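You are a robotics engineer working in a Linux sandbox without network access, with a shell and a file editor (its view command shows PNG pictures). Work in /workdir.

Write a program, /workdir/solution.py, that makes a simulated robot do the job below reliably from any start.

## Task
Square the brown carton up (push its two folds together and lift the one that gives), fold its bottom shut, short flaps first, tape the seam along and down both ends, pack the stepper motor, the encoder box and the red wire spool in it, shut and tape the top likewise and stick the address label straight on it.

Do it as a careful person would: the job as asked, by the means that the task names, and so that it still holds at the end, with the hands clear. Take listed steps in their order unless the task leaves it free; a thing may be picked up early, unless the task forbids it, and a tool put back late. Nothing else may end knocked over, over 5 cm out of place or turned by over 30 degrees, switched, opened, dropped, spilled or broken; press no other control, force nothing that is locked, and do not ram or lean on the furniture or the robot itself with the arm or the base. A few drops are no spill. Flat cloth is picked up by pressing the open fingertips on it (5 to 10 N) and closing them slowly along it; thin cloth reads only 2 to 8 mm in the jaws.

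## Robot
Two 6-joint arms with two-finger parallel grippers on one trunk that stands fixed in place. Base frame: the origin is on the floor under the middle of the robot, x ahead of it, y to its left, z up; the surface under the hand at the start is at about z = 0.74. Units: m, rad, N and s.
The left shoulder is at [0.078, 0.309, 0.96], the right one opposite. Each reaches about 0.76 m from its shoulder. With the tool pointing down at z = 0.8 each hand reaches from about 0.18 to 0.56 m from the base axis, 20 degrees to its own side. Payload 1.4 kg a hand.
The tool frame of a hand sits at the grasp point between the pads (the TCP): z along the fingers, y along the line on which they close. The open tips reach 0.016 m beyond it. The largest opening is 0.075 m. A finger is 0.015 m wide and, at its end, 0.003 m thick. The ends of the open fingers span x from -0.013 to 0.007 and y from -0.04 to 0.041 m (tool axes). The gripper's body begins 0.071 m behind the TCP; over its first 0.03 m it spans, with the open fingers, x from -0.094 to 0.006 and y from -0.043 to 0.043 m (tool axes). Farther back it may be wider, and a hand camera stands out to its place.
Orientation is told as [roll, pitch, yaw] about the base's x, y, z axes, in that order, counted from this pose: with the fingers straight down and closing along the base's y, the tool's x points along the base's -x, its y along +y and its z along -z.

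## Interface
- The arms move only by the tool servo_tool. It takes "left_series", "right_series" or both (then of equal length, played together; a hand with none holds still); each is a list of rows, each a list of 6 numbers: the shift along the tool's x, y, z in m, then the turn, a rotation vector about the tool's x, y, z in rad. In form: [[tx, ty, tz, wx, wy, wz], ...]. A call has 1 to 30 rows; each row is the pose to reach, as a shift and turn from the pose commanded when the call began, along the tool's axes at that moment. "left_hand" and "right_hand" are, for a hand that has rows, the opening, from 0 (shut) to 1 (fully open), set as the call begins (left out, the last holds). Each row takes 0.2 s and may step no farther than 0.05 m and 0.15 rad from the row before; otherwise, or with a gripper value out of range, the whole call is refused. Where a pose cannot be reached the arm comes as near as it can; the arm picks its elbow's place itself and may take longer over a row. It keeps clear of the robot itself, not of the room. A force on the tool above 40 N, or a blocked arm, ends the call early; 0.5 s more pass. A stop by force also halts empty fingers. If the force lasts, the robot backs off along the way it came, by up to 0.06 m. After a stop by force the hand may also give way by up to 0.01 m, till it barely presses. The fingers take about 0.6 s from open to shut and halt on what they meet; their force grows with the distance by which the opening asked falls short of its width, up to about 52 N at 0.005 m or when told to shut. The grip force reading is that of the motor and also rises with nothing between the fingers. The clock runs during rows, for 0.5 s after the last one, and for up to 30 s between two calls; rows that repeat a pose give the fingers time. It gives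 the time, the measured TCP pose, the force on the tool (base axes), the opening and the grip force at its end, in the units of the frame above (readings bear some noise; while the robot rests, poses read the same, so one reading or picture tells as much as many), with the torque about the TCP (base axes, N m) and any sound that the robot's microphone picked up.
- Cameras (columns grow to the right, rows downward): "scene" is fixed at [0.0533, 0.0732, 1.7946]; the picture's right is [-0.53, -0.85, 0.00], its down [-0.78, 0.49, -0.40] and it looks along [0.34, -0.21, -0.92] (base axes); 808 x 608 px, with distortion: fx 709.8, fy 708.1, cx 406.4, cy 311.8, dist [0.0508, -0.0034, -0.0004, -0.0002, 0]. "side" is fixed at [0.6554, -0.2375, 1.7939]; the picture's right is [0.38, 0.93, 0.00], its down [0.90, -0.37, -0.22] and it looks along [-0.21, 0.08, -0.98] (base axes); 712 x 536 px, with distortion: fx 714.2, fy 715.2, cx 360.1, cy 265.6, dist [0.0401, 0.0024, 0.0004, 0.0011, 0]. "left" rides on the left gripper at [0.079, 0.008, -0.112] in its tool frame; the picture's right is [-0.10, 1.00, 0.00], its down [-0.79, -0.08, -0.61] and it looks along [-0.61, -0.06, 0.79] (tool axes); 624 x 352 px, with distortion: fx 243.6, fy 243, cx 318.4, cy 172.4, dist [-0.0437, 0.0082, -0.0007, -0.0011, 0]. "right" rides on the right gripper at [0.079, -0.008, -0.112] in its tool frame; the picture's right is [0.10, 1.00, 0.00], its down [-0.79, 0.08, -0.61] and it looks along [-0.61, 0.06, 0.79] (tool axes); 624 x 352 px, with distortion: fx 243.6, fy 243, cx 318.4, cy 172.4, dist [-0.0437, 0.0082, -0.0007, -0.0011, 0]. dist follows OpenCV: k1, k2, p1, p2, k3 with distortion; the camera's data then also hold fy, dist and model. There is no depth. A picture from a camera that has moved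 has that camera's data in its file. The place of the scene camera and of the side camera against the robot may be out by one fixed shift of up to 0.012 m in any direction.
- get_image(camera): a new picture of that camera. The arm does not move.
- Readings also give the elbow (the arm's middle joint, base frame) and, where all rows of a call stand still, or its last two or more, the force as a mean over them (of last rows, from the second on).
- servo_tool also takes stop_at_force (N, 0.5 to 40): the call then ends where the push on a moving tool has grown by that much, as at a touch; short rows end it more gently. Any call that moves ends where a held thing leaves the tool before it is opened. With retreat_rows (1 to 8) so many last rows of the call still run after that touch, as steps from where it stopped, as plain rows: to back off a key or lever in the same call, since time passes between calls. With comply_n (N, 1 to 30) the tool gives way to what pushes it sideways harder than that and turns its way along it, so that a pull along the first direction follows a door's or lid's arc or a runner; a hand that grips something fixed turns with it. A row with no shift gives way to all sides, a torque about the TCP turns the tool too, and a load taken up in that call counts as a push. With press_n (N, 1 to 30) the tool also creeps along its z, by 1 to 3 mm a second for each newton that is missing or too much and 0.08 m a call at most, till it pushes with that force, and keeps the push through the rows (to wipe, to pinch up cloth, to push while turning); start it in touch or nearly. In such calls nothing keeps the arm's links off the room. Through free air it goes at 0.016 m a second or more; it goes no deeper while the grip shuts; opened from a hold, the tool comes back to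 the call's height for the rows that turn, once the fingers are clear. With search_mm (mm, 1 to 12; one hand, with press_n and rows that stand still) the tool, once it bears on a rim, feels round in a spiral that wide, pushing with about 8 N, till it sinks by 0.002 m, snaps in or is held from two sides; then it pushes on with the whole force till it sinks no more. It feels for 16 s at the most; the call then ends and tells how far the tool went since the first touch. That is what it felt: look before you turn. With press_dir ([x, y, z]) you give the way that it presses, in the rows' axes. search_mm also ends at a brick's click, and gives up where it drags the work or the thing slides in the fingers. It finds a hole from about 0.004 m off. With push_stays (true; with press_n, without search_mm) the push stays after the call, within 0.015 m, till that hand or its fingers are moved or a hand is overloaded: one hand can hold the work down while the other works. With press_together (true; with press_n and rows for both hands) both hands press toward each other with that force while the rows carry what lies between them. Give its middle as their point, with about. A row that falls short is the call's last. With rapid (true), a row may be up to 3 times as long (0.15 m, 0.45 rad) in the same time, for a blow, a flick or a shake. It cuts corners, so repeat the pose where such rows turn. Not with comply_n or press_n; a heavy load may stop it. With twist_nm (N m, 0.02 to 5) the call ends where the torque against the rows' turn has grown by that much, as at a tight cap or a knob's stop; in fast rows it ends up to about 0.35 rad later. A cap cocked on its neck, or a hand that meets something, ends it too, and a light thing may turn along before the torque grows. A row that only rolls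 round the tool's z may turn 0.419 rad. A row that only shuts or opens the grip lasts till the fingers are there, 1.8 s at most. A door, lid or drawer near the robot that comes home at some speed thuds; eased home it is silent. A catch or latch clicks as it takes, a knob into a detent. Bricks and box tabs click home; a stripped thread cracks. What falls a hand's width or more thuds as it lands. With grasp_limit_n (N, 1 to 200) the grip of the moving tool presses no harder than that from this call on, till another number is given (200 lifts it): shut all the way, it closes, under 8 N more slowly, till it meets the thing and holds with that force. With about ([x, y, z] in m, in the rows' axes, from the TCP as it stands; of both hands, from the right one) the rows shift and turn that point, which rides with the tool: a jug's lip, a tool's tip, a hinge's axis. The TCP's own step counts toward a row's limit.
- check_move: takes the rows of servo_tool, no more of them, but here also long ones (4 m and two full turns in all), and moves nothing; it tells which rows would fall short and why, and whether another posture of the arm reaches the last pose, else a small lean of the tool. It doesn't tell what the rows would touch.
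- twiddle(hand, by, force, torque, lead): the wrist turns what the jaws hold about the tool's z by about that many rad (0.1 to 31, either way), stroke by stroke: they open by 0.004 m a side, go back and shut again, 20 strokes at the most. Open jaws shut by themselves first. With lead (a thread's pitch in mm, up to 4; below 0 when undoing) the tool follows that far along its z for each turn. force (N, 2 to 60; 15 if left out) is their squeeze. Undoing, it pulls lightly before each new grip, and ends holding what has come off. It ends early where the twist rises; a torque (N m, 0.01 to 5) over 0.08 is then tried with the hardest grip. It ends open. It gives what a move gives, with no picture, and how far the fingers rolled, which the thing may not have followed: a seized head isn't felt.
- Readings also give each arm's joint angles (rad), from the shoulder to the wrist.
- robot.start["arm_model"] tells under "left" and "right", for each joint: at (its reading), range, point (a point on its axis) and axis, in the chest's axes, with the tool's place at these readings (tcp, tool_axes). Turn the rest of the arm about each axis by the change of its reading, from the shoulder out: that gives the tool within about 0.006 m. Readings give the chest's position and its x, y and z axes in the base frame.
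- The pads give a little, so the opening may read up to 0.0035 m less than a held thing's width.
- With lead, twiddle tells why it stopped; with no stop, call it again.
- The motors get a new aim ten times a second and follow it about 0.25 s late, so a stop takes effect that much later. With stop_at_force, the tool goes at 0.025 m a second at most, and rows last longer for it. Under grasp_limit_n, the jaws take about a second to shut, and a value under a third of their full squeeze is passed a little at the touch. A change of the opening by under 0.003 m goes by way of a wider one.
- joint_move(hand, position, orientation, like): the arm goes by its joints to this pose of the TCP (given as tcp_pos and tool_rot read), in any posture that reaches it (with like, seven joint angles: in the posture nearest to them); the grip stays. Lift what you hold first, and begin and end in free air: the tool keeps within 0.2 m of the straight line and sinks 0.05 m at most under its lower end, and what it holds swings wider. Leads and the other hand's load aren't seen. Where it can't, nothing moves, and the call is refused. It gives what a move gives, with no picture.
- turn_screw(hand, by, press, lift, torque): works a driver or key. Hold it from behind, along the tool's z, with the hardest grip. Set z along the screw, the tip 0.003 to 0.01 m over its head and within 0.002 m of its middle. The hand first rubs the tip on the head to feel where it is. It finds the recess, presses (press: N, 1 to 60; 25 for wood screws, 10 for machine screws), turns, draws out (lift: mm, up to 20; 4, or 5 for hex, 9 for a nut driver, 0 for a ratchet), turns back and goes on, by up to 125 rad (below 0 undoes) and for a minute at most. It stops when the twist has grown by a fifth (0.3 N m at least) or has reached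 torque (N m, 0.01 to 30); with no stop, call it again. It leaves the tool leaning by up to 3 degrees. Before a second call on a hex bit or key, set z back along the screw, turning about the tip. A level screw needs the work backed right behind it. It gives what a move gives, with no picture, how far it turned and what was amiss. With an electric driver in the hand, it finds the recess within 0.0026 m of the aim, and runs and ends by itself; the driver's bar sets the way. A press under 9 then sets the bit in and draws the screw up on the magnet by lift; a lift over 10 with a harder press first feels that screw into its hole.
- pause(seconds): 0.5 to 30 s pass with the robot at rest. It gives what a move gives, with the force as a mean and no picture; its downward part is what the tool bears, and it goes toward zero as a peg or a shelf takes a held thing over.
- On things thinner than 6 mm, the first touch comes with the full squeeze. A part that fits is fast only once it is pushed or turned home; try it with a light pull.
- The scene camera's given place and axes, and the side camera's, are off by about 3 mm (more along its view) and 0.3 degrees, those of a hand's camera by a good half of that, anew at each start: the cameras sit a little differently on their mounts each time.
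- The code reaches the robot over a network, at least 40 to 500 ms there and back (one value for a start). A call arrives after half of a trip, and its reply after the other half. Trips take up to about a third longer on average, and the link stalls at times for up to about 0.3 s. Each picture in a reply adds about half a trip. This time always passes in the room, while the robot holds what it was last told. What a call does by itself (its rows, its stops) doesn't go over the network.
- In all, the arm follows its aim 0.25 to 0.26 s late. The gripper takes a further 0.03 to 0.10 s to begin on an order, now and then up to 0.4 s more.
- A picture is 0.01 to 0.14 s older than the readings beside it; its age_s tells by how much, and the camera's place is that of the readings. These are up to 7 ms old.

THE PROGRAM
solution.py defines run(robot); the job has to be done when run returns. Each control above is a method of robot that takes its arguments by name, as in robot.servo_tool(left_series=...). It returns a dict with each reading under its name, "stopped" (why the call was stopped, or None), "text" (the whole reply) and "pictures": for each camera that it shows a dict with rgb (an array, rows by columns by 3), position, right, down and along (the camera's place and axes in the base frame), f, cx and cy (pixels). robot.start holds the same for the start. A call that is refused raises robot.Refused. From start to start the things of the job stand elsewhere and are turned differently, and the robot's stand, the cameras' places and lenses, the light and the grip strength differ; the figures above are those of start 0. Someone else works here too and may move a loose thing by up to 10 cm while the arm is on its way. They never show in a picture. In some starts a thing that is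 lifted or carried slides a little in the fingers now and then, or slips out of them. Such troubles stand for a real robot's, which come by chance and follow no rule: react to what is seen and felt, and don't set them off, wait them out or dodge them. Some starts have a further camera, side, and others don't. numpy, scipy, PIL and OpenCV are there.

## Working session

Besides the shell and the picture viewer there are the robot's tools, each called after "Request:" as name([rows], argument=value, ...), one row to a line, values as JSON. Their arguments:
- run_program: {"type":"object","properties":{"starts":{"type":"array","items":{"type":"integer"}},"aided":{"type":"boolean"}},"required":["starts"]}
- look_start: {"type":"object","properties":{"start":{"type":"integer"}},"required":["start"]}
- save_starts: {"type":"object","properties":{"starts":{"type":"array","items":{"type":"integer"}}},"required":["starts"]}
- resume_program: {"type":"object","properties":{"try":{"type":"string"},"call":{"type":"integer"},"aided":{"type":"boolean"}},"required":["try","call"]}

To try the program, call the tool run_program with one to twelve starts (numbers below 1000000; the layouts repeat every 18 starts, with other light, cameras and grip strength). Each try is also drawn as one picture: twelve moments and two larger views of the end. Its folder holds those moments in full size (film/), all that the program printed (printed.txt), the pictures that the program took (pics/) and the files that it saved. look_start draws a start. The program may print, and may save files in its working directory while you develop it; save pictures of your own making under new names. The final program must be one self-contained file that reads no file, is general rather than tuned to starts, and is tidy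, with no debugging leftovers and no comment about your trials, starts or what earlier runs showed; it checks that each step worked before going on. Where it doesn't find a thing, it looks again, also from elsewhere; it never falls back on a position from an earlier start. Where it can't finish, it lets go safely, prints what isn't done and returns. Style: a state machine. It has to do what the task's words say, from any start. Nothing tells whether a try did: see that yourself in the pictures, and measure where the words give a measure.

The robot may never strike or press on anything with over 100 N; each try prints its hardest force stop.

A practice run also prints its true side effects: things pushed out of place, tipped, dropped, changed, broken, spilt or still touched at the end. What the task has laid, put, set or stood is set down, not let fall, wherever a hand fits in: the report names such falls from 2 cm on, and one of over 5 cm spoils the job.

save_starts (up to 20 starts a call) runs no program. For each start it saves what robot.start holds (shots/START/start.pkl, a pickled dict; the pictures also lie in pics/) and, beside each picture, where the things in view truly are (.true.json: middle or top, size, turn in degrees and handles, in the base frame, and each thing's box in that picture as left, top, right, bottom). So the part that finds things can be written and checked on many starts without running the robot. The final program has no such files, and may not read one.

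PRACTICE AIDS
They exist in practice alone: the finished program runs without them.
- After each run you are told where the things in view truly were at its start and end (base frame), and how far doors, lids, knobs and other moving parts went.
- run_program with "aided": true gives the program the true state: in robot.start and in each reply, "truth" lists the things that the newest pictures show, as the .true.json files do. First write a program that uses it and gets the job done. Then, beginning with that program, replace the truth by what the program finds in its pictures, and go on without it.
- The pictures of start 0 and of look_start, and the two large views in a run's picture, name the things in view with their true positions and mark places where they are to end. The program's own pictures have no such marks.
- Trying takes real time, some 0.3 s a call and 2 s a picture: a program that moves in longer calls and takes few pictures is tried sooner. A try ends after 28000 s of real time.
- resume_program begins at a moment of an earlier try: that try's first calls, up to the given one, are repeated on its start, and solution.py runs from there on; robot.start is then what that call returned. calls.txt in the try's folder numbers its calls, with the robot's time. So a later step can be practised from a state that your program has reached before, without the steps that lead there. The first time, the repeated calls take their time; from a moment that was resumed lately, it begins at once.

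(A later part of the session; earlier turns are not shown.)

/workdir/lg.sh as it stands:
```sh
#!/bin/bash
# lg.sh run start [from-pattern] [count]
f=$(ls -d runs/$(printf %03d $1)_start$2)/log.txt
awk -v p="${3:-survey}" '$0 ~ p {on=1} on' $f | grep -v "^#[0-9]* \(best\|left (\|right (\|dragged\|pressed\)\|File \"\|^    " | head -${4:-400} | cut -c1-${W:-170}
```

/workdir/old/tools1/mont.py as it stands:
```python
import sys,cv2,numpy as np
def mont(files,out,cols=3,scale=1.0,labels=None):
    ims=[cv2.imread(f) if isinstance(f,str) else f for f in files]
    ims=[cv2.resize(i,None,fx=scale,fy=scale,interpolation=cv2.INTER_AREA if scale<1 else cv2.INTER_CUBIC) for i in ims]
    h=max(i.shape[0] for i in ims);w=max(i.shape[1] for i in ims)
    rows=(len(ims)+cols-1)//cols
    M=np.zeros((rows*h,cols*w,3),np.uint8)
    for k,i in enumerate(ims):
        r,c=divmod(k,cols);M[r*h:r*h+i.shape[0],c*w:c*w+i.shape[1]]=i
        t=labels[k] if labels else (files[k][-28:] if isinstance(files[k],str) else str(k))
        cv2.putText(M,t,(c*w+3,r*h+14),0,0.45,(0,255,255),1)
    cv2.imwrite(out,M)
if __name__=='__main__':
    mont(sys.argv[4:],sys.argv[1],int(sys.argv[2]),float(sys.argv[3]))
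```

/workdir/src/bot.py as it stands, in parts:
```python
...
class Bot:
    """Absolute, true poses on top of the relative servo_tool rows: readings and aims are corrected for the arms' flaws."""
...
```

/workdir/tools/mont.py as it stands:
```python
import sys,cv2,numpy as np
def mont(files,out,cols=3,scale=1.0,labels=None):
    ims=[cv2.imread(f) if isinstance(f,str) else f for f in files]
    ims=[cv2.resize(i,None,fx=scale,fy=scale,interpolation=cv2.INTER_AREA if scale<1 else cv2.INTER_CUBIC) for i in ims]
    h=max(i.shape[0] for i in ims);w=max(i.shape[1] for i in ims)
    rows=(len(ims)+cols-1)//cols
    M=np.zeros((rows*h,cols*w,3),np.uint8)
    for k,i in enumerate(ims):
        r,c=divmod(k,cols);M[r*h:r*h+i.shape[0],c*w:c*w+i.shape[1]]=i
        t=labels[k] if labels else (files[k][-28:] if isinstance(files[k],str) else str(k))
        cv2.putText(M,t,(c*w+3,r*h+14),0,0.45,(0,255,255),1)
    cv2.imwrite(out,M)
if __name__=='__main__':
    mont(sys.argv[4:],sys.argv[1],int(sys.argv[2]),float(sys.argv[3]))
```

Request:
run_program(starts=[3,10,0], aided=true)

```text
start 3: the program ran to its end; ended at 426 s after 199 calls; force stops 1, the hardest at 40 N; side effects: spares gun was pushed out of place; spares carton front bottom is still touched; picture: runs/040_start3/film.png
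truly, at the start (base frame, m): brown carton middle [0.387, -0.095, 0.742], turned -64.0 degrees; stepper motor middle [0.44, 0.177, 0.77], turned -176.0 degrees; brown carton inside top [0.351, -0.113, 0.823], turned -64.0 degrees; encoder box middle [0.278, 0.196, 0.762], turned -15.0 degrees; red wire spool middle [0.344, 0.103, 0.759], turned -45.0 degrees; address label middle [0.588, 0.142, 0.815], turned -115.0 degrees; brown carton left bottom flap middle [0.299, -0.105, 0.748], turned to 0.0 degrees (shut 90.0, open 0.0); brown carton front bottom flap middle [0.309, -0.133, 0.742], turned to 0.0 degrees (shut 90.0, open 0.0); brown carton left wall middle [0.373, -0.068, 0.748], turned to 2.0 degrees (shut 90.0, open 0.0); brown carton left top flap middle [0.447, -0.032, 0.748], turned to 0.0 degrees (shut 90.0, open 0.0); brown carton back bottom flap middle [0.38, -0.277, 0.751], turned to 0.0 degrees (shut 90.0, open 0.0); brown carton front top flap middle [0.464, -0.057, 0.742], turned to 0.0 degrees (shut 90.0, open 0.0); brown carton back wall middle [0.458, -0.238, 0.751], turned to 178.0 degrees (shut 90.0, open 0.0); brown carton right bottom flap middle [0.397, -0.302, 0.745], turned to -0.0 degrees (shut 90.0, open 0.0); brown carton right wall middle [0.471, -0.266, 0.745], turned to 2.0 degrees (shut 90.0, open 0.0); brown carton back top flap middle [0.535, -0.2, 0.751], turned to 0.0 degrees (shut 90.0, open 0.0)
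truly, at the end (base frame, m): brown carton middle [0.276, -0.548, 0.867], turned 154.0 degrees; stepper motor middle [0.44, 0.179, 0.77], turned -177.0 degrees; encoder box middle [0.278, 0.196, 0.762], turned -15.0 degrees; red wire spool middle [0.283, 0.058, 0.759], turned -39.0 degrees; address label middle [0.588, 0.142, 0.815], turned -115.0 degrees; brown carton right bottom flap middle [0.278, -0.565, 0.979], turned to 88.8 degrees (shut 90.0, open 0.0); brown carton right wall middle [0.221, -0.576, 0.988], turned to 92.3 degrees (shut 90.0, open 0.0); brown carton front bottom flap middle [0.333, -0.534, 0.918], turned to 51.2 degrees (shut 90.0, open 0.0); brown carton right top flap middle [0.162, -0.621, 0.951], turned to -0.0 degrees (shut 90.0, open 0.0); brown carton back bottom flap middle [0.377, -0.631, 0.998], turned to -1.0 degrees (shut 90.0, open 0.0); brown carton back wall middle [0.316, -0.677, 0.959], turned to 87.7 degrees (shut 90.0, open 0.0); brown carton left bottom flap middle [0.376, -0.612, 0.887], turned to 85.4 degrees (shut 90.0, open 0.0); brown carton front top flap middle [0.215, -0.596, 0.829], turned to 2.9 degrees (shut 90.0, open 0.0); brown carton back top flap middle [0.254, -0.723, 0.92], turned to 1.2 degrees (shut 90.0, open 0.0); brown carton left wall middle [0.37, -0.648, 0.838], turned to 92.3 degrees (shut 90.0, open 0.0); brown carton left top flap middle [0.311, -0.693, 0.802], turned to 1.4 degrees (shut 90.0, open 0.0)
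truly, parts that move: brown carton left bottom flap turns from 90 (shut) to 0 (open) degrees: 0 at the start, 0 to 125.6 on the way, 85.4 at the end; brown carton front bottom flap turns from 90 (shut) to 0 (open) degrees: 0 at the start, -1.5 to 86.5 on the way, 51.2 at the end; brown carton left wall turns from 90 (shut) to 0 (open) degrees: 2 at the start, 2 to 135 on the way, 92.3 at the end; brown carton left top flap turns from 90 (shut) to 0 (open) degrees: 0 at the start, 0 to 1.4 on the way, 1.4 at the end; brown carton back bottom flap turns from 90 (shut) to 0 (open) degrees: 0 at the start, -1.5 to 0 on the way, -1 at the end; brown carton front top flap turns from 90 (shut) to 0 (open) degrees: 0 at the start, -2.8 to 5.6 on the way, 2.9 at the end; brown carton back wall turns from 90 (shut) to 0 (open) degrees: 178 at the start, 45 to 178 on the way, 87.7 at the end; brown carton right bottom flap turns from 90 (shut) to 0 (open) degrees: -0 at the start, -0 to 143.8 on the way, 88.8 at the end

start 10: the program ran to its end; ended at 395 s after 164 calls; force stops 0; side effects: none; picture: runs/040_start10/film.png
truly, at the start (base frame, m): brown carton middle [0.45, -0.11, 0.742], turned -90.0 degrees; stepper motor middle [0.615, 0.005, 0.77], turned -65.0 degrees; brown carton inside top [0.41, -0.11, 0.823], turned -90.0 degrees; encoder box middle [0.308, 0.22, 0.762], turned 65.0 degrees; red wire spool middle [0.505, 0.165, 0.759], turned 92.0 degrees; address label middle [0.575, 0.145, 0.815], turned -90.0 degrees; brown carton left bottom flap middle [0.368, -0.08, 0.748], turned to 0.0 degrees (shut 90.0, open 0.0); brown carton front bottom flap middle [0.364, -0.11, 0.742], turned to 0.0 degrees (shut 90.0, open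 0.0); brown carton left wall middle [0.45, -0.08, 0.748], turned to 2.0 degrees (shut 90.0, open 0.0); brown carton back bottom flap middle [0.364, -0.27, 0.751], turned to 0.0 degrees (shut 90.0, open 0.0); brown carton right bottom flap middle [0.368, -0.3, 0.745], turned to -0.0 degrees (shut 90.0, open 0.0); brown carton back wall middle [0.45, -0.27, 0.751], turned to 178.0 degrees (shut 90.0, open 0.0); brown carton left top flap middle [0.532, -0.08, 0.748], turned to 0.0 degrees (shut 90.0, open 0.0); brown carton front top flap middle [0.536, -0.11, 0.742], turned to 0.0 degrees (shut 90.0, open 0.0); brown carton right wall middle [0.45, -0.3, 0.745], turned to 2.0 degrees (shut 90.0, open 0.0); brown carton back top flap middle [0.536, -0.27, 0.751], turned to 0.0 degrees (shut 90.0, open 0.0)
truly, at the end (base frame, m): brown carton middle [0.353, -0.156, 0.866], turned -13.0 degrees; stepper motor middle [0.398, 0.197, 0.77], turned -158.0 degrees; brown carton inside top [0.371, -0.076, 0.906], turned -13.0 degrees; encoder box middle [0.308, 0.22, 0.762], turned 65.0 degrees; red wire spool middle [0.506, 0.166, 0.759], turned 91.0 degrees; address label middle [0.575, 0.145, 0.815], turned -90.0 degrees; red tape gun middle [0.494, -0.511, 0.769], turned 10.0 degrees; brown carton front bottom flap middle [0.353, -0.156, 0.953], turned to 0.2 degrees (shut 90.0, open 0.0); brown carton front top flap middle [0.353, -0.156, 0.78], turned to 0.3 degrees (shut 90.0, open 0.0); brown carton left bottom flap middle [0.311, -0.084, 0.949], turned to 1.0 degrees (shut 90.0, open 0.0); brown carton left wall middle [0.311, -0.083, 0.866], turned to 47.1 degrees (shut 90.0, open 0.0); brown carton right bottom flap middle [0.527, -0.134, 0.949], turned to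 1.1 degrees (shut 90.0, open 0.0)
truly, parts that move: brown carton left bottom flap turns from 90 (shut) to 0 (open) degrees: 0 at the start, 0 to 2.4 on the way, 1 at the end; brown carton front bottom flap turns from 90 (shut) to 0 (open) degrees: 0 at the start, -1.8 to 0.4 on the way, 0.2 at the end; brown carton left wall turns from 90 (shut) to 0 (open) degrees: 2 at the start, 2 to 135 on the way, 47.1 at the end; brown carton back bottom flap turns from 90 (shut) to 0 (open) degrees: 0 at the start, -2.2 to 0.8 on the way, 0.8 at the end; brown carton right bottom flap turns from 90 (shut) to 0 (open) degrees: -0 at the start, -0 to 2.2 on the way, 1.1 at the end; brown carton back wall turns from 90 (shut) to 0 (open) degrees: 178 at the start, 45 to 178 on the way, 132.9 at the end; brown carton left top flap turns from 90 (shut) to 0 (open) degrees: 0 at the start, -1.4 to 0 on the way, -1.1 at the end; brown carton front top flap turns from 90 (shut) to 0 (open) degrees: 0 at the start, 0 to 9.1 on the way, 0.3 at the end

start 0: the program ran to its end; ended at 301 s after 146 calls; force stops 0; side effects: none; picture: runs/040_start0/film.png
truly, at the start (base frame, m): brown carton middle [0.403, -0.182, 0.742], turned -102.0 degrees; stepper motor middle [0.262, 0.188, 0.77], turned -16.0 degrees; brown carton inside top [0.364, -0.174, 0.823], turned -102.0 degrees; encoder box middle [0.319, 0.038, 0.762], turned -28.0 degrees; red wire spool middle [0.429, 0.018, 0.759], turned 152.0 degrees; address label middle [0.541, 0.103, 0.815], turned -97.0 degrees; brown carton left bottom flap middle [0.328, -0.135, 0.748], turned to 0.0 degrees (shut 90.0, open 0.0); brown carton front bottom flap middle [0.318, -0.164, 0.742], turned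 to 0.0 degrees (shut 90.0, open 0.0); brown carton left wall middle [0.409, -0.152, 0.748], turned to 2.0 degrees (shut 90.0, open 0.0); brown carton back bottom flap middle [0.286, -0.321, 0.751], turned to 0.0 degrees (shut 90.0, open 0.0); brown carton back wall middle [0.371, -0.338, 0.751], turned to 178.0 degrees (shut 90.0, open 0.0); brown carton left top flap middle [0.49, -0.169, 0.748], turned to 0.0 degrees (shut 90.0, open 0.0); brown carton front top flap middle [0.488, -0.199, 0.742], turned to 0.0 degrees (shut 90.0, open 0.0); brown carton back top flap middle [0.455, -0.356, 0.751], turned to 0.0 degrees (shut 90.0, open 0.0); label feeder middle [0.576, 0.099, 0.777], turned -97.0 degrees; carton leaflet middle [0.723, -0.229, 0.873], turned -79.0 degrees
truly, at the end (base frame, m): brown carton middle [0.384, -0.024, 0.742], turned -59.0 degrees; stepper motor middle [0.262, 0.188, 0.77], turned -16.0 degrees; brown carton inside top [0.35, -0.044, 0.823], turned -59.0 degrees; encoder box middle [0.312, 0.127, 0.762], turned -30.0 degrees; red wire spool middle [0.383, 0.133, 0.759], turned 148.0 degrees; address label middle [0.541, 0.103, 0.815], turned -97.0 degrees; red tape gun middle [0.444, -0.561, 0.769], turned 10.0 degrees; brown carton back bottom flap middle [0.372, -0.173, 0.848], turned to 0.0 degrees (shut 90.0, open 0.0); brown carton right bottom flap middle [0.401, -0.214, 0.794], turned to 0.0 degrees (shut 90.0, open 0.0); brown carton right wall middle [0.472, -0.172, 0.794], turned to 40.0 degrees (shut 90.0, open 0.0); brown carton back wall middle [0.447, -0.129, 0.848], turned to 140.0 degrees (shut 90.0, open 0.0)
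truly, parts that move: brown carton left bottom flap turns from 90 (shut) to 0 (open) degrees: 0 at the start, 0 to 0 on the way, 0 at the end; brown carton front bottom flap turns from 90 (shut) to 0 (open) degrees: 0 at the start, 0 to 0.4 on the way, 0.4 at the end; brown carton left wall turns from 90 (shut) to 0 (open) degrees: 2 at the start, 2 to 135 on the way, 40 at the end; brown carton back bottom flap turns from 90 (shut) to 0 (open) degrees: 0 at the start, 0 to 0 on the way, 0 at the end; brown carton back wall turns from 90 (shut) to 0 (open) degrees: 178 at the start, 45 to 178 on the way, 140 at the end; brown carton left top flap turns from 90 (shut) to 0 (open) degrees: 0 at the start, 0 to 0 on the way, 0 at the end; brown carton front top flap turns from 90 (shut) to 0 (open) degrees: 0 at the start, 0 to 1.3 on the way, 1.2 at the end; brown carton back top flap turns from 90 (shut) to 0 (open) degrees: 0 at the start, 0 to 2.9 on the way, 1.6 at the end
```

```bash
cd /workdir && export W=200; echo "### 0"; ./lg.sh 40 0 "== .*square_up" 36; echo "### 10"; ./lg.sh 40 10 "== .*square_up" 50; echo "### 3";  ./lg.sh 40 3 "== .*square_up" 60
```

```text
### 0
== #91 t=167 square_up
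#95 fit carton share 0.85 err -7,4,0 [-63   0   0   0   0]C388,-155,742 y-90 t0 rw:25 
#101 bear -2,1,0 |l 380,-28,740 lag 1,1,-11 F -2,2,4 |r 379,-220,894 lag -6,2,-7 F -4,-2,2 |C388,-147,743 y-90 t0 rw:92 
#103 bear -4,1,-3 |l 379,-28,740 lag 3,0,-1 F 0,1,0 |r 377,-186,885 lag -17,-11,-21 F 3,-1,8 |C388,-147,743 y-90 t1 rw:108 
#106 bear -9,7,-4 |l 383,111,904 lag 0,1,5 F -1,-2,0 |r 372,-190,843 lag -13,-23,-23 F 0,2,8 |C382,-192,742 y-91 t0 rw:135 
#107 free |l 383,111,904 lag 0,1,5 F 0,0,-1 |r 380,-250,950 lag 1,-1,4 F -2,2,-2 |C382,-183,742 y-91 t0 rw:78 
== #107 t=195 square_up
#111 fit carton share 0.85 err -5,4,0 [-13   1   0   0   0]C382,-183,742 y-91 t0 rw:76 
== #111 t=199 stand_up
#111 carry (-78 68 32) 0.79 (70 60 54) 0.84 |l 334,-2,975 lag 1,-2,2 F 0,0,-1 |r 294,-253,978 lag 0,0,0 F 4,-1,2 |C382,-183,742 y-91 t0 rw:76 
#115 squeezed |l 372,-93,861 lag 2,-10,14 F 1,-1,-2 |r 372,-304,856 lag -2,9,6 F -1,0,-1 |C384,-169,770 y-81 t12 rw:56 
#116 carried 6,1,-20 |l 450,-62,895 lag 2,6,-17 F 0,-2,3 |r 453,-250,879 lag -1,1,-3 F 0,-3,2 |C387,-82,743 y-74 t1 bt:2 rw:53 
#117 released |l 464,-11,854 lag 0,4,-7 F 13,0,-3 |r 464,-301,847 lag 0,0,0 F -4,4,1 |C384,-24,742 y-59 t0 rw:31 
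== #117 t=219 stand_up
#121 fit carton share 0.13 err -9,-41,-17 [-7  3  2 -2  4]C384,-24,742 y-59 t0 rw:40 
#121 fit carton share 0.17 err 10,-15,-29 [-11   1   2  -5   3]C384,-24,742 y-59 t0 rw:40 
#125 fit carton share 0.10 err -22,-50,-41 [-6  1  0  0  0]C384,-24,742 y-59 t0 rw:40 
#125 fit carton share 0.14 err 10,-57,-10 [-11   1   0  -3   0]C384,-24,742 y-59 t0 rw:40 
#129 fit carton share 0.28 err -16,-19,-29 [-19   1   5   0  -1]C384,-24,742 y-59 t0 rw:40 
#129 fit carton share 0.89 err -7,2,0 [-50   1   2   4   3]C384,-24,742 y-59 t0 rw:40 
#129 carry (-10 66 70) 0.40 (105 37 0) -0.26 |l 269,-58,1037 lag 0,-2,-1 F 0,1,0 |r 255,-311,1037 lag 0,0,0 F 0,-2,4 |C384,-24,742 y-59 t0 rw:40 
stand_up: the hands have no room to take the carton
#129 RECOVER |l 269,-58,1037 lag 0,-2,-1 F 0,1,0 |r 255,-311,1037 lag 0,0,0 F 0,-2,4 |C384,-24,742 y-59 t0 rw:40 
== #132 t=272 stand_up
#136 fit carton share 0.74 err -8,3,0 [-50   7   2   5   3]C384,-24,742 y-59 t0 
#136 carry (-11 66 70) 0.36 (97 77 14) -0.53 |l 328,93,965 lag 1,-1,0 F -2,0,-1 |r 314,-213,983 lag 1,2,0 F 2,1,2 |C384,-24,742 y-59 t0 
stand_up: the hands have no room to take the carton
#136 RECOVER |l 328,93,965 lag 1,-1,0 F -2,0,-1 |r 314,-213,983 lag 1,2,0 F 2,1,2 |C384,-24,742 y-59 t0 
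== #139 t=286 stand_up
#143 fit carton share 0.73 err -9,3,0 [-50   5   1   6   3]C384,-24,742 y-59 t0 
#143 carry (-11 66 70) 0.35 (105 37 0) -0.25 |l 326,92,968 lag 1,0,0 F -2,0,-1 |r 314,-209,985 lag 0,0,0 F 4,-1,2 |C384,-24,742 y-59 t0 
stand_up: the hands have no room to take the carton
#143 RECOVER |l 326,92,968 lag 1,0,0 F -2,0,-1 |r 314,-209,985 lag 0,0,0 F 4,-1,2 |C384,-24,742 y-59 t0 
TOO MUCH TROUBLE
== #146 t=301 end
real 432 s, sim 301
### 10
== #65 t=127 square_up
#69 fit carton share 0.81 err 3,-4,0 [-64   0   0   0   0]C413,-102,742 y-89 t0 rw:26 
#75 bear 0,1,2 |l 410,17,741 lag 2,3,-11 F -3,3,6 |r 417,-173,897 lag -8,2,-12 F -1,-1,4 |C413,-95,743 y-89 t0 rw:93 
#77 bear -1,3,-1 |l 410,17,742 lag 3,1,-1 F 0,2,-1 |r 415,-137,886 lag -20,-15,-28 F -1,0,7 |C413,-95,743 y-89 t1 rw:110 
#80 bear -5,9,-1 |l 409,155,906 lag 1,3,4 F 0,0,0 |r 410,-141,847 lag -18,-28,-31 F 0,2,11 |C407,-138,742 y-89 t0 rw:135 
#81 free |l 409,155,906 lag 1,3,4 F 0,-1,-2 |r 418,-204,950 lag -1,0,4 F -1,0,-1 |C408,-136,742 y-89 t0 rw:79 
== #81 t=154 square_up
#85 fit carton share 0.80 err 3,-3,0 [-12   0   0   0   0]C408,-136,742 y-89 t0 rw:77 
== #85 t=158 stand_up
#85 carry (-75 68 32) 0.83 (72 72 87) 0.91 |l 326,54,1001 lag -1,1,1 F 1,0,0 |r 341,-208,981 lag -3,0,0 F 7,0,3 |C408,-136,742 y-89 t0 rw:77 
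#89 squeezed |l 409,-41,855 lag -3,-20,18 F -2,8,2 |r 417,-274,851 lag -5,16,8 F 2,-8,-2 |C410,-133,742 y-88 t0 rw:77 
#90 carried -6,3,-23 |l 464,-43,889 lag -9,-13,-12 F -10,8,4 |r 468,-274,890 lag -10,19,-16 F -4,0,5 |C368,-128,852 y-90 t67 ft:9 rw:72 
#91 released |l 453,-6,850 lag 1,1,-3 F -12,-2,1 |r 454,-297,849 lag 1,-2,-3 F -2,4,0 |C354,-122,866 y-85 t90 rw:65 
== #91 t=180 stand_up
#95 fit carton share 0.90 err 5,-3,0 [-24  -3  -2   0   0]C354,-122,866 y-85 t90 rw:65 
== #95 t=189 fold_short
#99 fit carton share 0.93 err 6,-4,0 [-24   0  -3   1   0]C354,-122,866 y-85 t90 rw:65 
#103 short |l 445,-78,891 lag -12,12,-29 F -1,1,5 |r 447,-234,866 lag -4,-4,-5 F 2,0,1 |C382,-105,866 y-45 t90 bb:-2 lb:2 rb:2 rw:9 
== #104 t=208 fold_long
#108 fit carton share 0.19 err 43,-57,-87 [ 3 -1  2  1  0]C353,-156,866 y-13 t90 rw:47 
#108 fit carton share 0.37 err 89,-76,-84 [-5  0 -8  0  0]C353,-156,866 y-13 t90 rw:47 
#112 fit carton share 0.14 err 26,-47,-75 [ 0 -1 -6  6  2]C353,-156,866 y-13 t90 rw:47 
#112 fit carton share 0.20 err 75,-70,-87 [-2  1  0 13 -4]C353,-156,866 y-13 t90 rw:47 
#116 fit carton share 0.25 err 42,-64,-83 [-4  0  6  0  3]C353,-156,866 y-13 t90 rw:47 
#116 fit carton share 0.30 err -43,-71,-45 [ 3  3  3 -1  3]C353,-156,866 y-13 t90 rw:47 
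fold_long: the carton is not to be made out
#116 RECOVER |l 294,-31,1030 lag -1,0,1 F 0,-1,-1 |r 265,-308,1039 lag 0,-1,-2 F 1,0,4 |C353,-156,866 y-13 t90 rw:47 
== #119 t=254 fold_long
#123 fit carton share 0.13 err 17,-47,-73 [ 2 70  9 70  5]C353,-156,866 y-13 t90 rw:47 
#123 fit carton share 0.25 err -50,-83,-51 [ 1  2  1 -5  4]C353,-156,866 y-13 t90 rw:47 
#127 fit carton share 0.10 err 29,-37,-80 [ 1 70 -4 70 -4]C353,-156,866 y-13 t90 rw:47 
#127 fit carton share 0.26 err -48,-81,-50 [ 4  0  0 11 -3]C353,-156,866 y-13 t90 rw:47 
#131 fit carton share 0.11 err 17,-60,-86 [-2  0  0  0  0]C353,-156,866 y-13 t90 rw:47 
#131 fit carton share 0.34 err -38,-69,-43 [ 0  3 -5 -1  3]C353,-156,866 y-13 t90 rw:47 
fold_long: the carton is not to be made out
#131 RECOVER |l 298,-10,1017 lag -1,0,1 F 1,0,1 |r 264,-307,1039 lag 1,-1,-2 F 1,2,4 |C353,-156,866 y-13 t90 rw:47 
== #134 t=302 fold_long
#138 fit carton share 0.14 err 17,-47,-72 [ 1 70  8 70  4]C353,-156,866 y-13 t90 rw:47 
#138 fit carton share 0.21 err 14,42,88 [-2  0  0 -3  0]C353,-156,866 y-13 t90 rw:47 
#142 fit carton share 0.13 err 36,-40,-85 [ 0 11 -3  9 -2]C353,-156,866 y-13 t90 rw:47 
#142 fit carton share 0.26 err -48,-82,-51 [ 4  0  1 11 -2]C353,-156,866 y-13 t90 rw:47 
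#146 fit carton share 0.13 err 19,-61,-86 [-2  1 -2  1  0]C353,-156,866 y-13 t90 rw:47 
#146 fit carton share 0.30 err -27,31,-67 [ 0  0 -5  0 -1]C353,-156,866 y-13 t90 rw:47 
fold_long: the carton is not to be made out
#146 RECOVER |l 298,-11,1019 lag 0,0,-1 F 1,0,1 |r 265,-309,1038 lag 0,1,-1 F 1,0,3 |C353,-156,866 y-13 t90 rw:47 
== #149 t=347 fold_long
#153 fit carton share 0.14 err 16,-47,-73 [ 2 70  9 70  6]C353,-156,866 y-13 t90 rw:47 
#153 fit carton share 0.21 err 82,-75,-87 [-3 70 -5 70  0]C353,-156,866 y-13 t90 rw:47 
#157 fit carton share 0.17 err 33,-39,-85 [ 0 13 -3 10 -2]C353,-156,866 y-13 t90 rw:47 
#157 fit carton share 0.19 err 94,-82,-71 [-1 70 -1 70  0]C353,-156,866 y-13 t90 rw:47 
### 3
== #66 t=124 square_up
#70 fit carton share 0.84 err -3,0,1 [-62   0   0   0   0]C424,-102,742 y-87 t0 rw:26 
#76 bear -1,1,2 |l 411,21,738 lag 2,1,-8 F -2,2,4 |r 423,-171,897 lag -8,2,-12 F 4,-1,5 |C424,-90,742 y-88 t0 rw:90 
#78 bear -1,3,1 |l 410,21,738 lag 3,1,0 F 0,1,0 |r 421,-133,889 lag -19,-15,-31 F 2,0,8 |C424,-90,743 y-88 t1 rw:107 
#81 STOPPED in row 7 (right hand): the force on the tool passed it
#82 bear -4,9,-2 |l 405,162,906 lag 0,-1,2 F 0,-1,-1 |r 418,-138,845 lag -18,-28,-31 F -1,5,10 |C422,-138,742 y-88 t0 rw:135 
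#83 free |l 405,162,906 lag 0,0,2 F 0,0,-1 |r 424,-203,948 lag 1,2,6 F -3,0,-3 |C419,-147,742 y-88 t0 rw:85 
== #83 t=154 square_up
#87 fit carton share 0.82 err 1,1,0 [-6  0  0  0  0]C419,-147,742 y-88 t0 rw:84 
== #87 t=158 stand_up
#87 carry (-74 68 32) 0.83 (72 72 87) 0.81 |l 375,47,977 lag -1,0,-1 F 0,0,-1 |r 342,-204,981 lag -1,1,2 F 2,1,0 |C419,-147,742 y-88 t0 rw:84 
#91 squeezed |l 413,-46,864 lag -2,-14,12 F -2,6,1 |r 422,-271,854 lag -1,15,7 F 1,-5,0 |C419,-147,742 y-87 t0 rw:82 
#92 carried 2,3,-11 |l 458,-47,880 lag -4,-9,-3 F -11,5,2 |r 458,-269,874 lag -1,14,-1 F -2,1,3 |C338,-134,874 y-88 t89 rw:74 
#93 released |l 462,-5,853 lag 0,1,-3 F -10,0,1 |r 459,-305,853 lag 3,5,-3 F -7,9,2 |C340,-134,866 y-88 t90 rw:75 
== #93 t=179 stand_up
#97 fit carton share 0.92 err 1,-1,0 [-14  -1  -3   1  -1]C340,-134,866 y-88 t90 rw:75 
== #97 t=188 fold_short
#101 fit carton share 0.91 err 1,-1,0 [-14  -2  -3   1  -1]C340,-134,866 y-88 t90 rw:75 
#105 short |l 429,-87,887 lag -10,22,-26 F 0,-4,4 |r 431,-228,872 lag -7,-9,-11 F 1,3,3 |C354,-143,866 y-96 t90 lb:117 rb:142 rw:87 
== #106 t=205 fold_long
#110 fit carton share 0.80 err 1,1,1 [-2  2 -1  0  0]C352,-143,866 y-96 t90 lb:61 rb:85 rw:87 
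== #110 t=211 fold_short
#114 fit carton share 0.79 err 2,2,1 [-2  1 -2  0  0]C352,-143,866 y-96 t90 lb:61 rb:85 rw:87 
#118 short |l 448,-87,881 lag -4,19,-19 F 0,-4,3 |r 433,-230,873 lag -5,-9,-12 F 0,3,3 |C354,-143,866 y-96 t90 lb:125 rb:143 rw:87 
== #119 t=228 fold_long
#123 fit carton share 0.84 err 0,1,1 [-2 70 -3 70  0]C354,-143,866 y-96 t90 lb:66 rb:79 rw:87 
#123 pins (-87 61 0)0.69 (76 61 15)0.45 (76 62 89)0.60 0.848 |l 364,-25,1022 lag 0,-2,-3 F 0,2,0 |r 349,-305,1046 lag 0,-1,-3 F 3,-2,2 |C354,-143,866 y-96 t90 lb:66 rb:79 rw:87 
#126 pinned |l 473,-67,899 lag -29,28,-70 F 0,0,12 |r 364,-230,915 lag -26,-6,-34 F 1,0,13 |C353,-143,866 y-96 t90 lb:118 rb:116 rw:87 
#130 claw |l 477,-67,899 lag -33,28,-70 F 1,-1,12 |r 409,-231,920 lag 8,-17,-44 F -5,3,11 |C359,-147,866 y-94 t90 bt:3 fb:67 lb:118 rb:107 rw:87 
#132 left on |l 404,-124,932 lag -2,9,-26 F 0,-1,5 |r 410,-232,920 lag 6,-16,-44 F -4,3,12 |C361,-147,866 y-94 t90 fb:67 ft:-2 lb:89 rb:107 rw:87 
#135 flat |l 402,-122,909 lag -22,38,-72 F -6,5,12 |r 412,-306,943 lag 2,-1,-7 F -2,3,0 |C394,-209,866 y-98 t90 fb:38 lb:83 rb:88 rw:92 
== #135 t=259 fold_far
#135 far (4 59 20) (4 50 20) 1.000 |l 402,-122,909 lag -22,38,-72 F -6,5,12 |r 412,-306,943 lag 2,-1,-7 F -2,3,0 |C394,-209,866 y-98 t90 fb:38 lb:83 rb:88 rw:92 
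#137 far flat |l 384,-87,845 lag -6,5,-9 F 0,1,1 |r 441,-210,900 lag -37,-7,-37 F 0,1,6 |C507,-247,807 y179 t27 fb:86 ft:4 lb:89 rb:89 rw:92 
#139 free |l 400,-111,987 lag -1,0,4 F -1,0,0 |r 464,-209,980 lag 0,4,6 F -1,0,-5 |C524,-235,865 y175 t52 fb:53 ft:3 lb:85 rb:88 rw:92 
== #139 t=272 turn
#143 fit carton share 0.11 err 32,171,42 [-1 69 50 72 52]C354,-284,886 y-141 t68 fb:25 lb:78 rb:88 rw:92 
#143 fit carton share 0.14 err 131,227,45 [-3 70 49 71 52]C354,-284,886 y-141 t68 fb:25 lb:78 rb:88 rw:92 
#147 fit carton share 0.14 err -86,83,-4 [-2 70 56 70 52]C452,-297,969 y-123 t61 fb:25 lb:79 rb:88 rw:92 
#147 fit carton share 0.05 err 26,100,39 [-3 73 51 68 54]C452,-297,969 y-123 t61 fb:25 lb:79 rb:88 rw:92 
#151 fit carton share 0.07 err 42,164,50 [-2 70 51 67 52]C332,-345,926 y-142 t45 fb:25 lb:79 rb:88 rw:92 
#151 fit carton share 0.16 err 149,115,35 [-1 69 59 70 52]C332,-345,926 y-142 t45 fb:25 lb:79 rb:88 rw:92 
turn: the carton is not to be made out
#151 RECOVER |l 278,-60,1038 lag -2,0,-3 F 0,1,0 |r 255,-308,1033 lag 6,-2,3 F 1,1,4 |C332,-345,926 y-142 t45 fb:25 lb:79 rb:88 rw:92 
== #154 t=310 turn
#158 fit carton share 0.06 err -56,186,26 [-2 70 53 70 52]C390,-303,897 y-129 t63 fb:29 lb:82 rb:87 rw:91 
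#158 fit carton share 0.12 err -114,166,16 [-3 70 49 67 51]C390,-303,897 y-129 t63 fb:29 lb:82 rb:87 rw:91 
#162 fit carton share 0.18 err 17,81,30 [-2 68 53 68 55]C454,-295,971 y-123 t60 fb:29 lb:82 rb:87 rw:91 
#162 fit carton share 0.17 err 20,79,29 [-2 70 48 69 51]C454,-295,971 y-123 t60 fb:29 lb:82 rb:87 rw:91 
#166 fit carton share 0.08 err 74,162,50 [-2 70 46 70 52]C335,-345,929 y-142 t43 fb:29 lb:82 rb:87 rw:91 
#166 fit carton share 0.11 err 142,78,36 [-2 70 54 70 52]C335,-345,929 y-142 t43 fb:29 lb:82 rb:87 rw:91 
turn: the carton is not to be made out
#166 RECOVER |l 297,-12,1018 lag 0,0,0 F 2,0,1 |r 255,-308,1033 lag 6,-2,3 F 0,4,3 |C335,-345,929 y-142 t43 fb:29 lb:82 rb:87 rw:91 
== #169 t=350 turn
#173 fit carton share 0.07 err -85,181,27 [-1 70 49 69 52]C386,-307,897 y-130 t64 fb:28 lb:82 rb:86 rw:91 
#173 fit carton share 0.09 err -79,206,31 [-2 71 51 70 51]C386,-307,897 y-130 t64 fb:28 lb:82 rb:86 rw:91 
#177 fit carton share 0.12 err 15,85,26 [-2 69 57 68 50]C454,-296,970 y-123 t61 fb:28 lb:82 rb:86 rw:91 
#177 fit carton share 0.16 err 17,81,27 [-2 70 49 68 50]C454,-296,970 y-123 t61 fb:28 lb:82 rb:86 rw:91 
#181 fit carton share 0.07 err 83,169,50 [-2 70 45 70 52]C335,-346,928 y-142 t44 fb:28 lb:82 rb:86 rw:91 
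#181 fit carton share 0.12 err 144,89,36 [-2 70 55 70 52]C335,-346,928 y-142 t44 fb:28 lb:82 rb:86 rw:91 
```

```bash
cd /workdir
cat src/carton.py; sed -n 558,573p src/job.py | head -3; ls exp | tr '\n' ' '; cat last.sh
```

```text
STANDING, LYING, UPENDED = 0, -math.pi / 2, -math.pi
LEFT_END, FAR_SIDE, RIGHT_END, NEAR_SIDE = range(4)


class Carton(namedtuple('Carton', 'stance sealed numbers')):
    """The opened carton. Its x runs along its length and its z to the end that is worked on; the other end may be sealed.

    The stance is its turn about x; the numbers are x, y, yaw, shear and the folds of the four flaps at that end."""

    def changed(self, **values):
        numbers = self.numbers.copy()
        for name, value in values.items():
            numbers[{'place': slice(0, 3), 'shear': 3, 'folds': slice(4, 8)}[name]] = value
        return self._replace(numbers=numbers)

    def leaning(self, shear):
        """The lying carton at another shear, with its lower wall where it is."""
        shift = SHORT * (math.sin(shear) - math.sin(self.numbers[3])) * level(self.numbers[2])
        return self.changed(place=self.numbers[:3] + shift, shear=shear)

    def walls(self):
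        """The middle of each wall's inner face, with x pointing out."""
        shear = self.numbers[3]
        across = SHORT * level(math.pi / 2 + shear)
        return [frame(LONG * EX, Rz(shear)), frame(-across, Rz(-math.pi / 2)), frame(-LONG * EX, Rz(math.pi + shear)), frame(across, Rz(math.pi / 2))]

    def panels(self):
        """Walls and flaps in the carton's own frame."""
        panels = []
        for k, wall in enumerate(self.walls()):
            width = LONG if k % 2 else SHORT
            panels.append((wall @ frame([BOARD / 2, 0, 0]), V(BOARD / 2, width, WALL / 2)))
            for end, fold in ((1, self.numbers[4 + k]), (-1, self.sealed * math.pi / 2)):
                hinge = wall @ frame([0, 0, end * WALL / 2], Ry(-end * fold))
                panels.append((hinge @ frame([BOARD / 2, 0, end * FLAP / 2]), V(BOARD / 2, width - .002, FLAP / 2)))
        return panels

    def grounded(self, T):
        """The pose, raised or lowered until the carton rests on the table."""
        low = min((T @ P)[2, 3] - np.abs((T @ P)[2, :3]) @ half for P, half in self.panels())
        return shifted(T, 0, 0, TABLE - low)

    def pose(self):
        return self.grounded(on_table(*self.numbers[:3]) @ frame(R=Rx(self.stance)))

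    def rim(self):
        return self.pose() @ frame([0, 0, WALL / 2])

    def floor(self):
        return self.pose() @ frame([0, 0, BOARD - WALL / 2])

    def hinge(self, k, fold):
        """A flap's frame at its hinge: z runs up the flap and x out of its outer face."""
        return self.pose() @ self.walls()[k] @ frame([0, 0, WALL / 2], Ry(-fold))

    def boxes(self):
        T = self.pose()
        return [box(T @ P, *half) for P, half in self.panels()]

    def model(self, spread):
        return Model(lambda numbers: solids(self._replace(numbers=numbers).boxes()), like_card, self.numbers, spread)

    def carry(self, stance, place):
        """Takes the carton by its ends between both hands and brings it to this stance and place."""
a1.py a2.py a3.py e1.py e10.py e11.py e12.py e13.py e14.py e15.py e16.py e17.py e18.py e19.py e2.py e20.py e21.py e22.py e23.py e24.py e25.py e26.py e27.py e3.py e4.py e5.py e6.py e7.py e9.py l1.py l2.py lib.py s1.py s2.py w.py #!/bin/bash
# last.sh cols scale [glob of run dir] [first] [count]: montage of a run's own pictures
cd /workdir; d=$(ls -d runs/${3:-*} | tail -1); echo $d $(date +%H:%M); python3 tools/mont.py v/a.png ${1:-3} ${2:-0.7} $(ls $d/pics/*.png | grep -v /000_ | tail -n +${4:-1} | head -${5:-99})
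```

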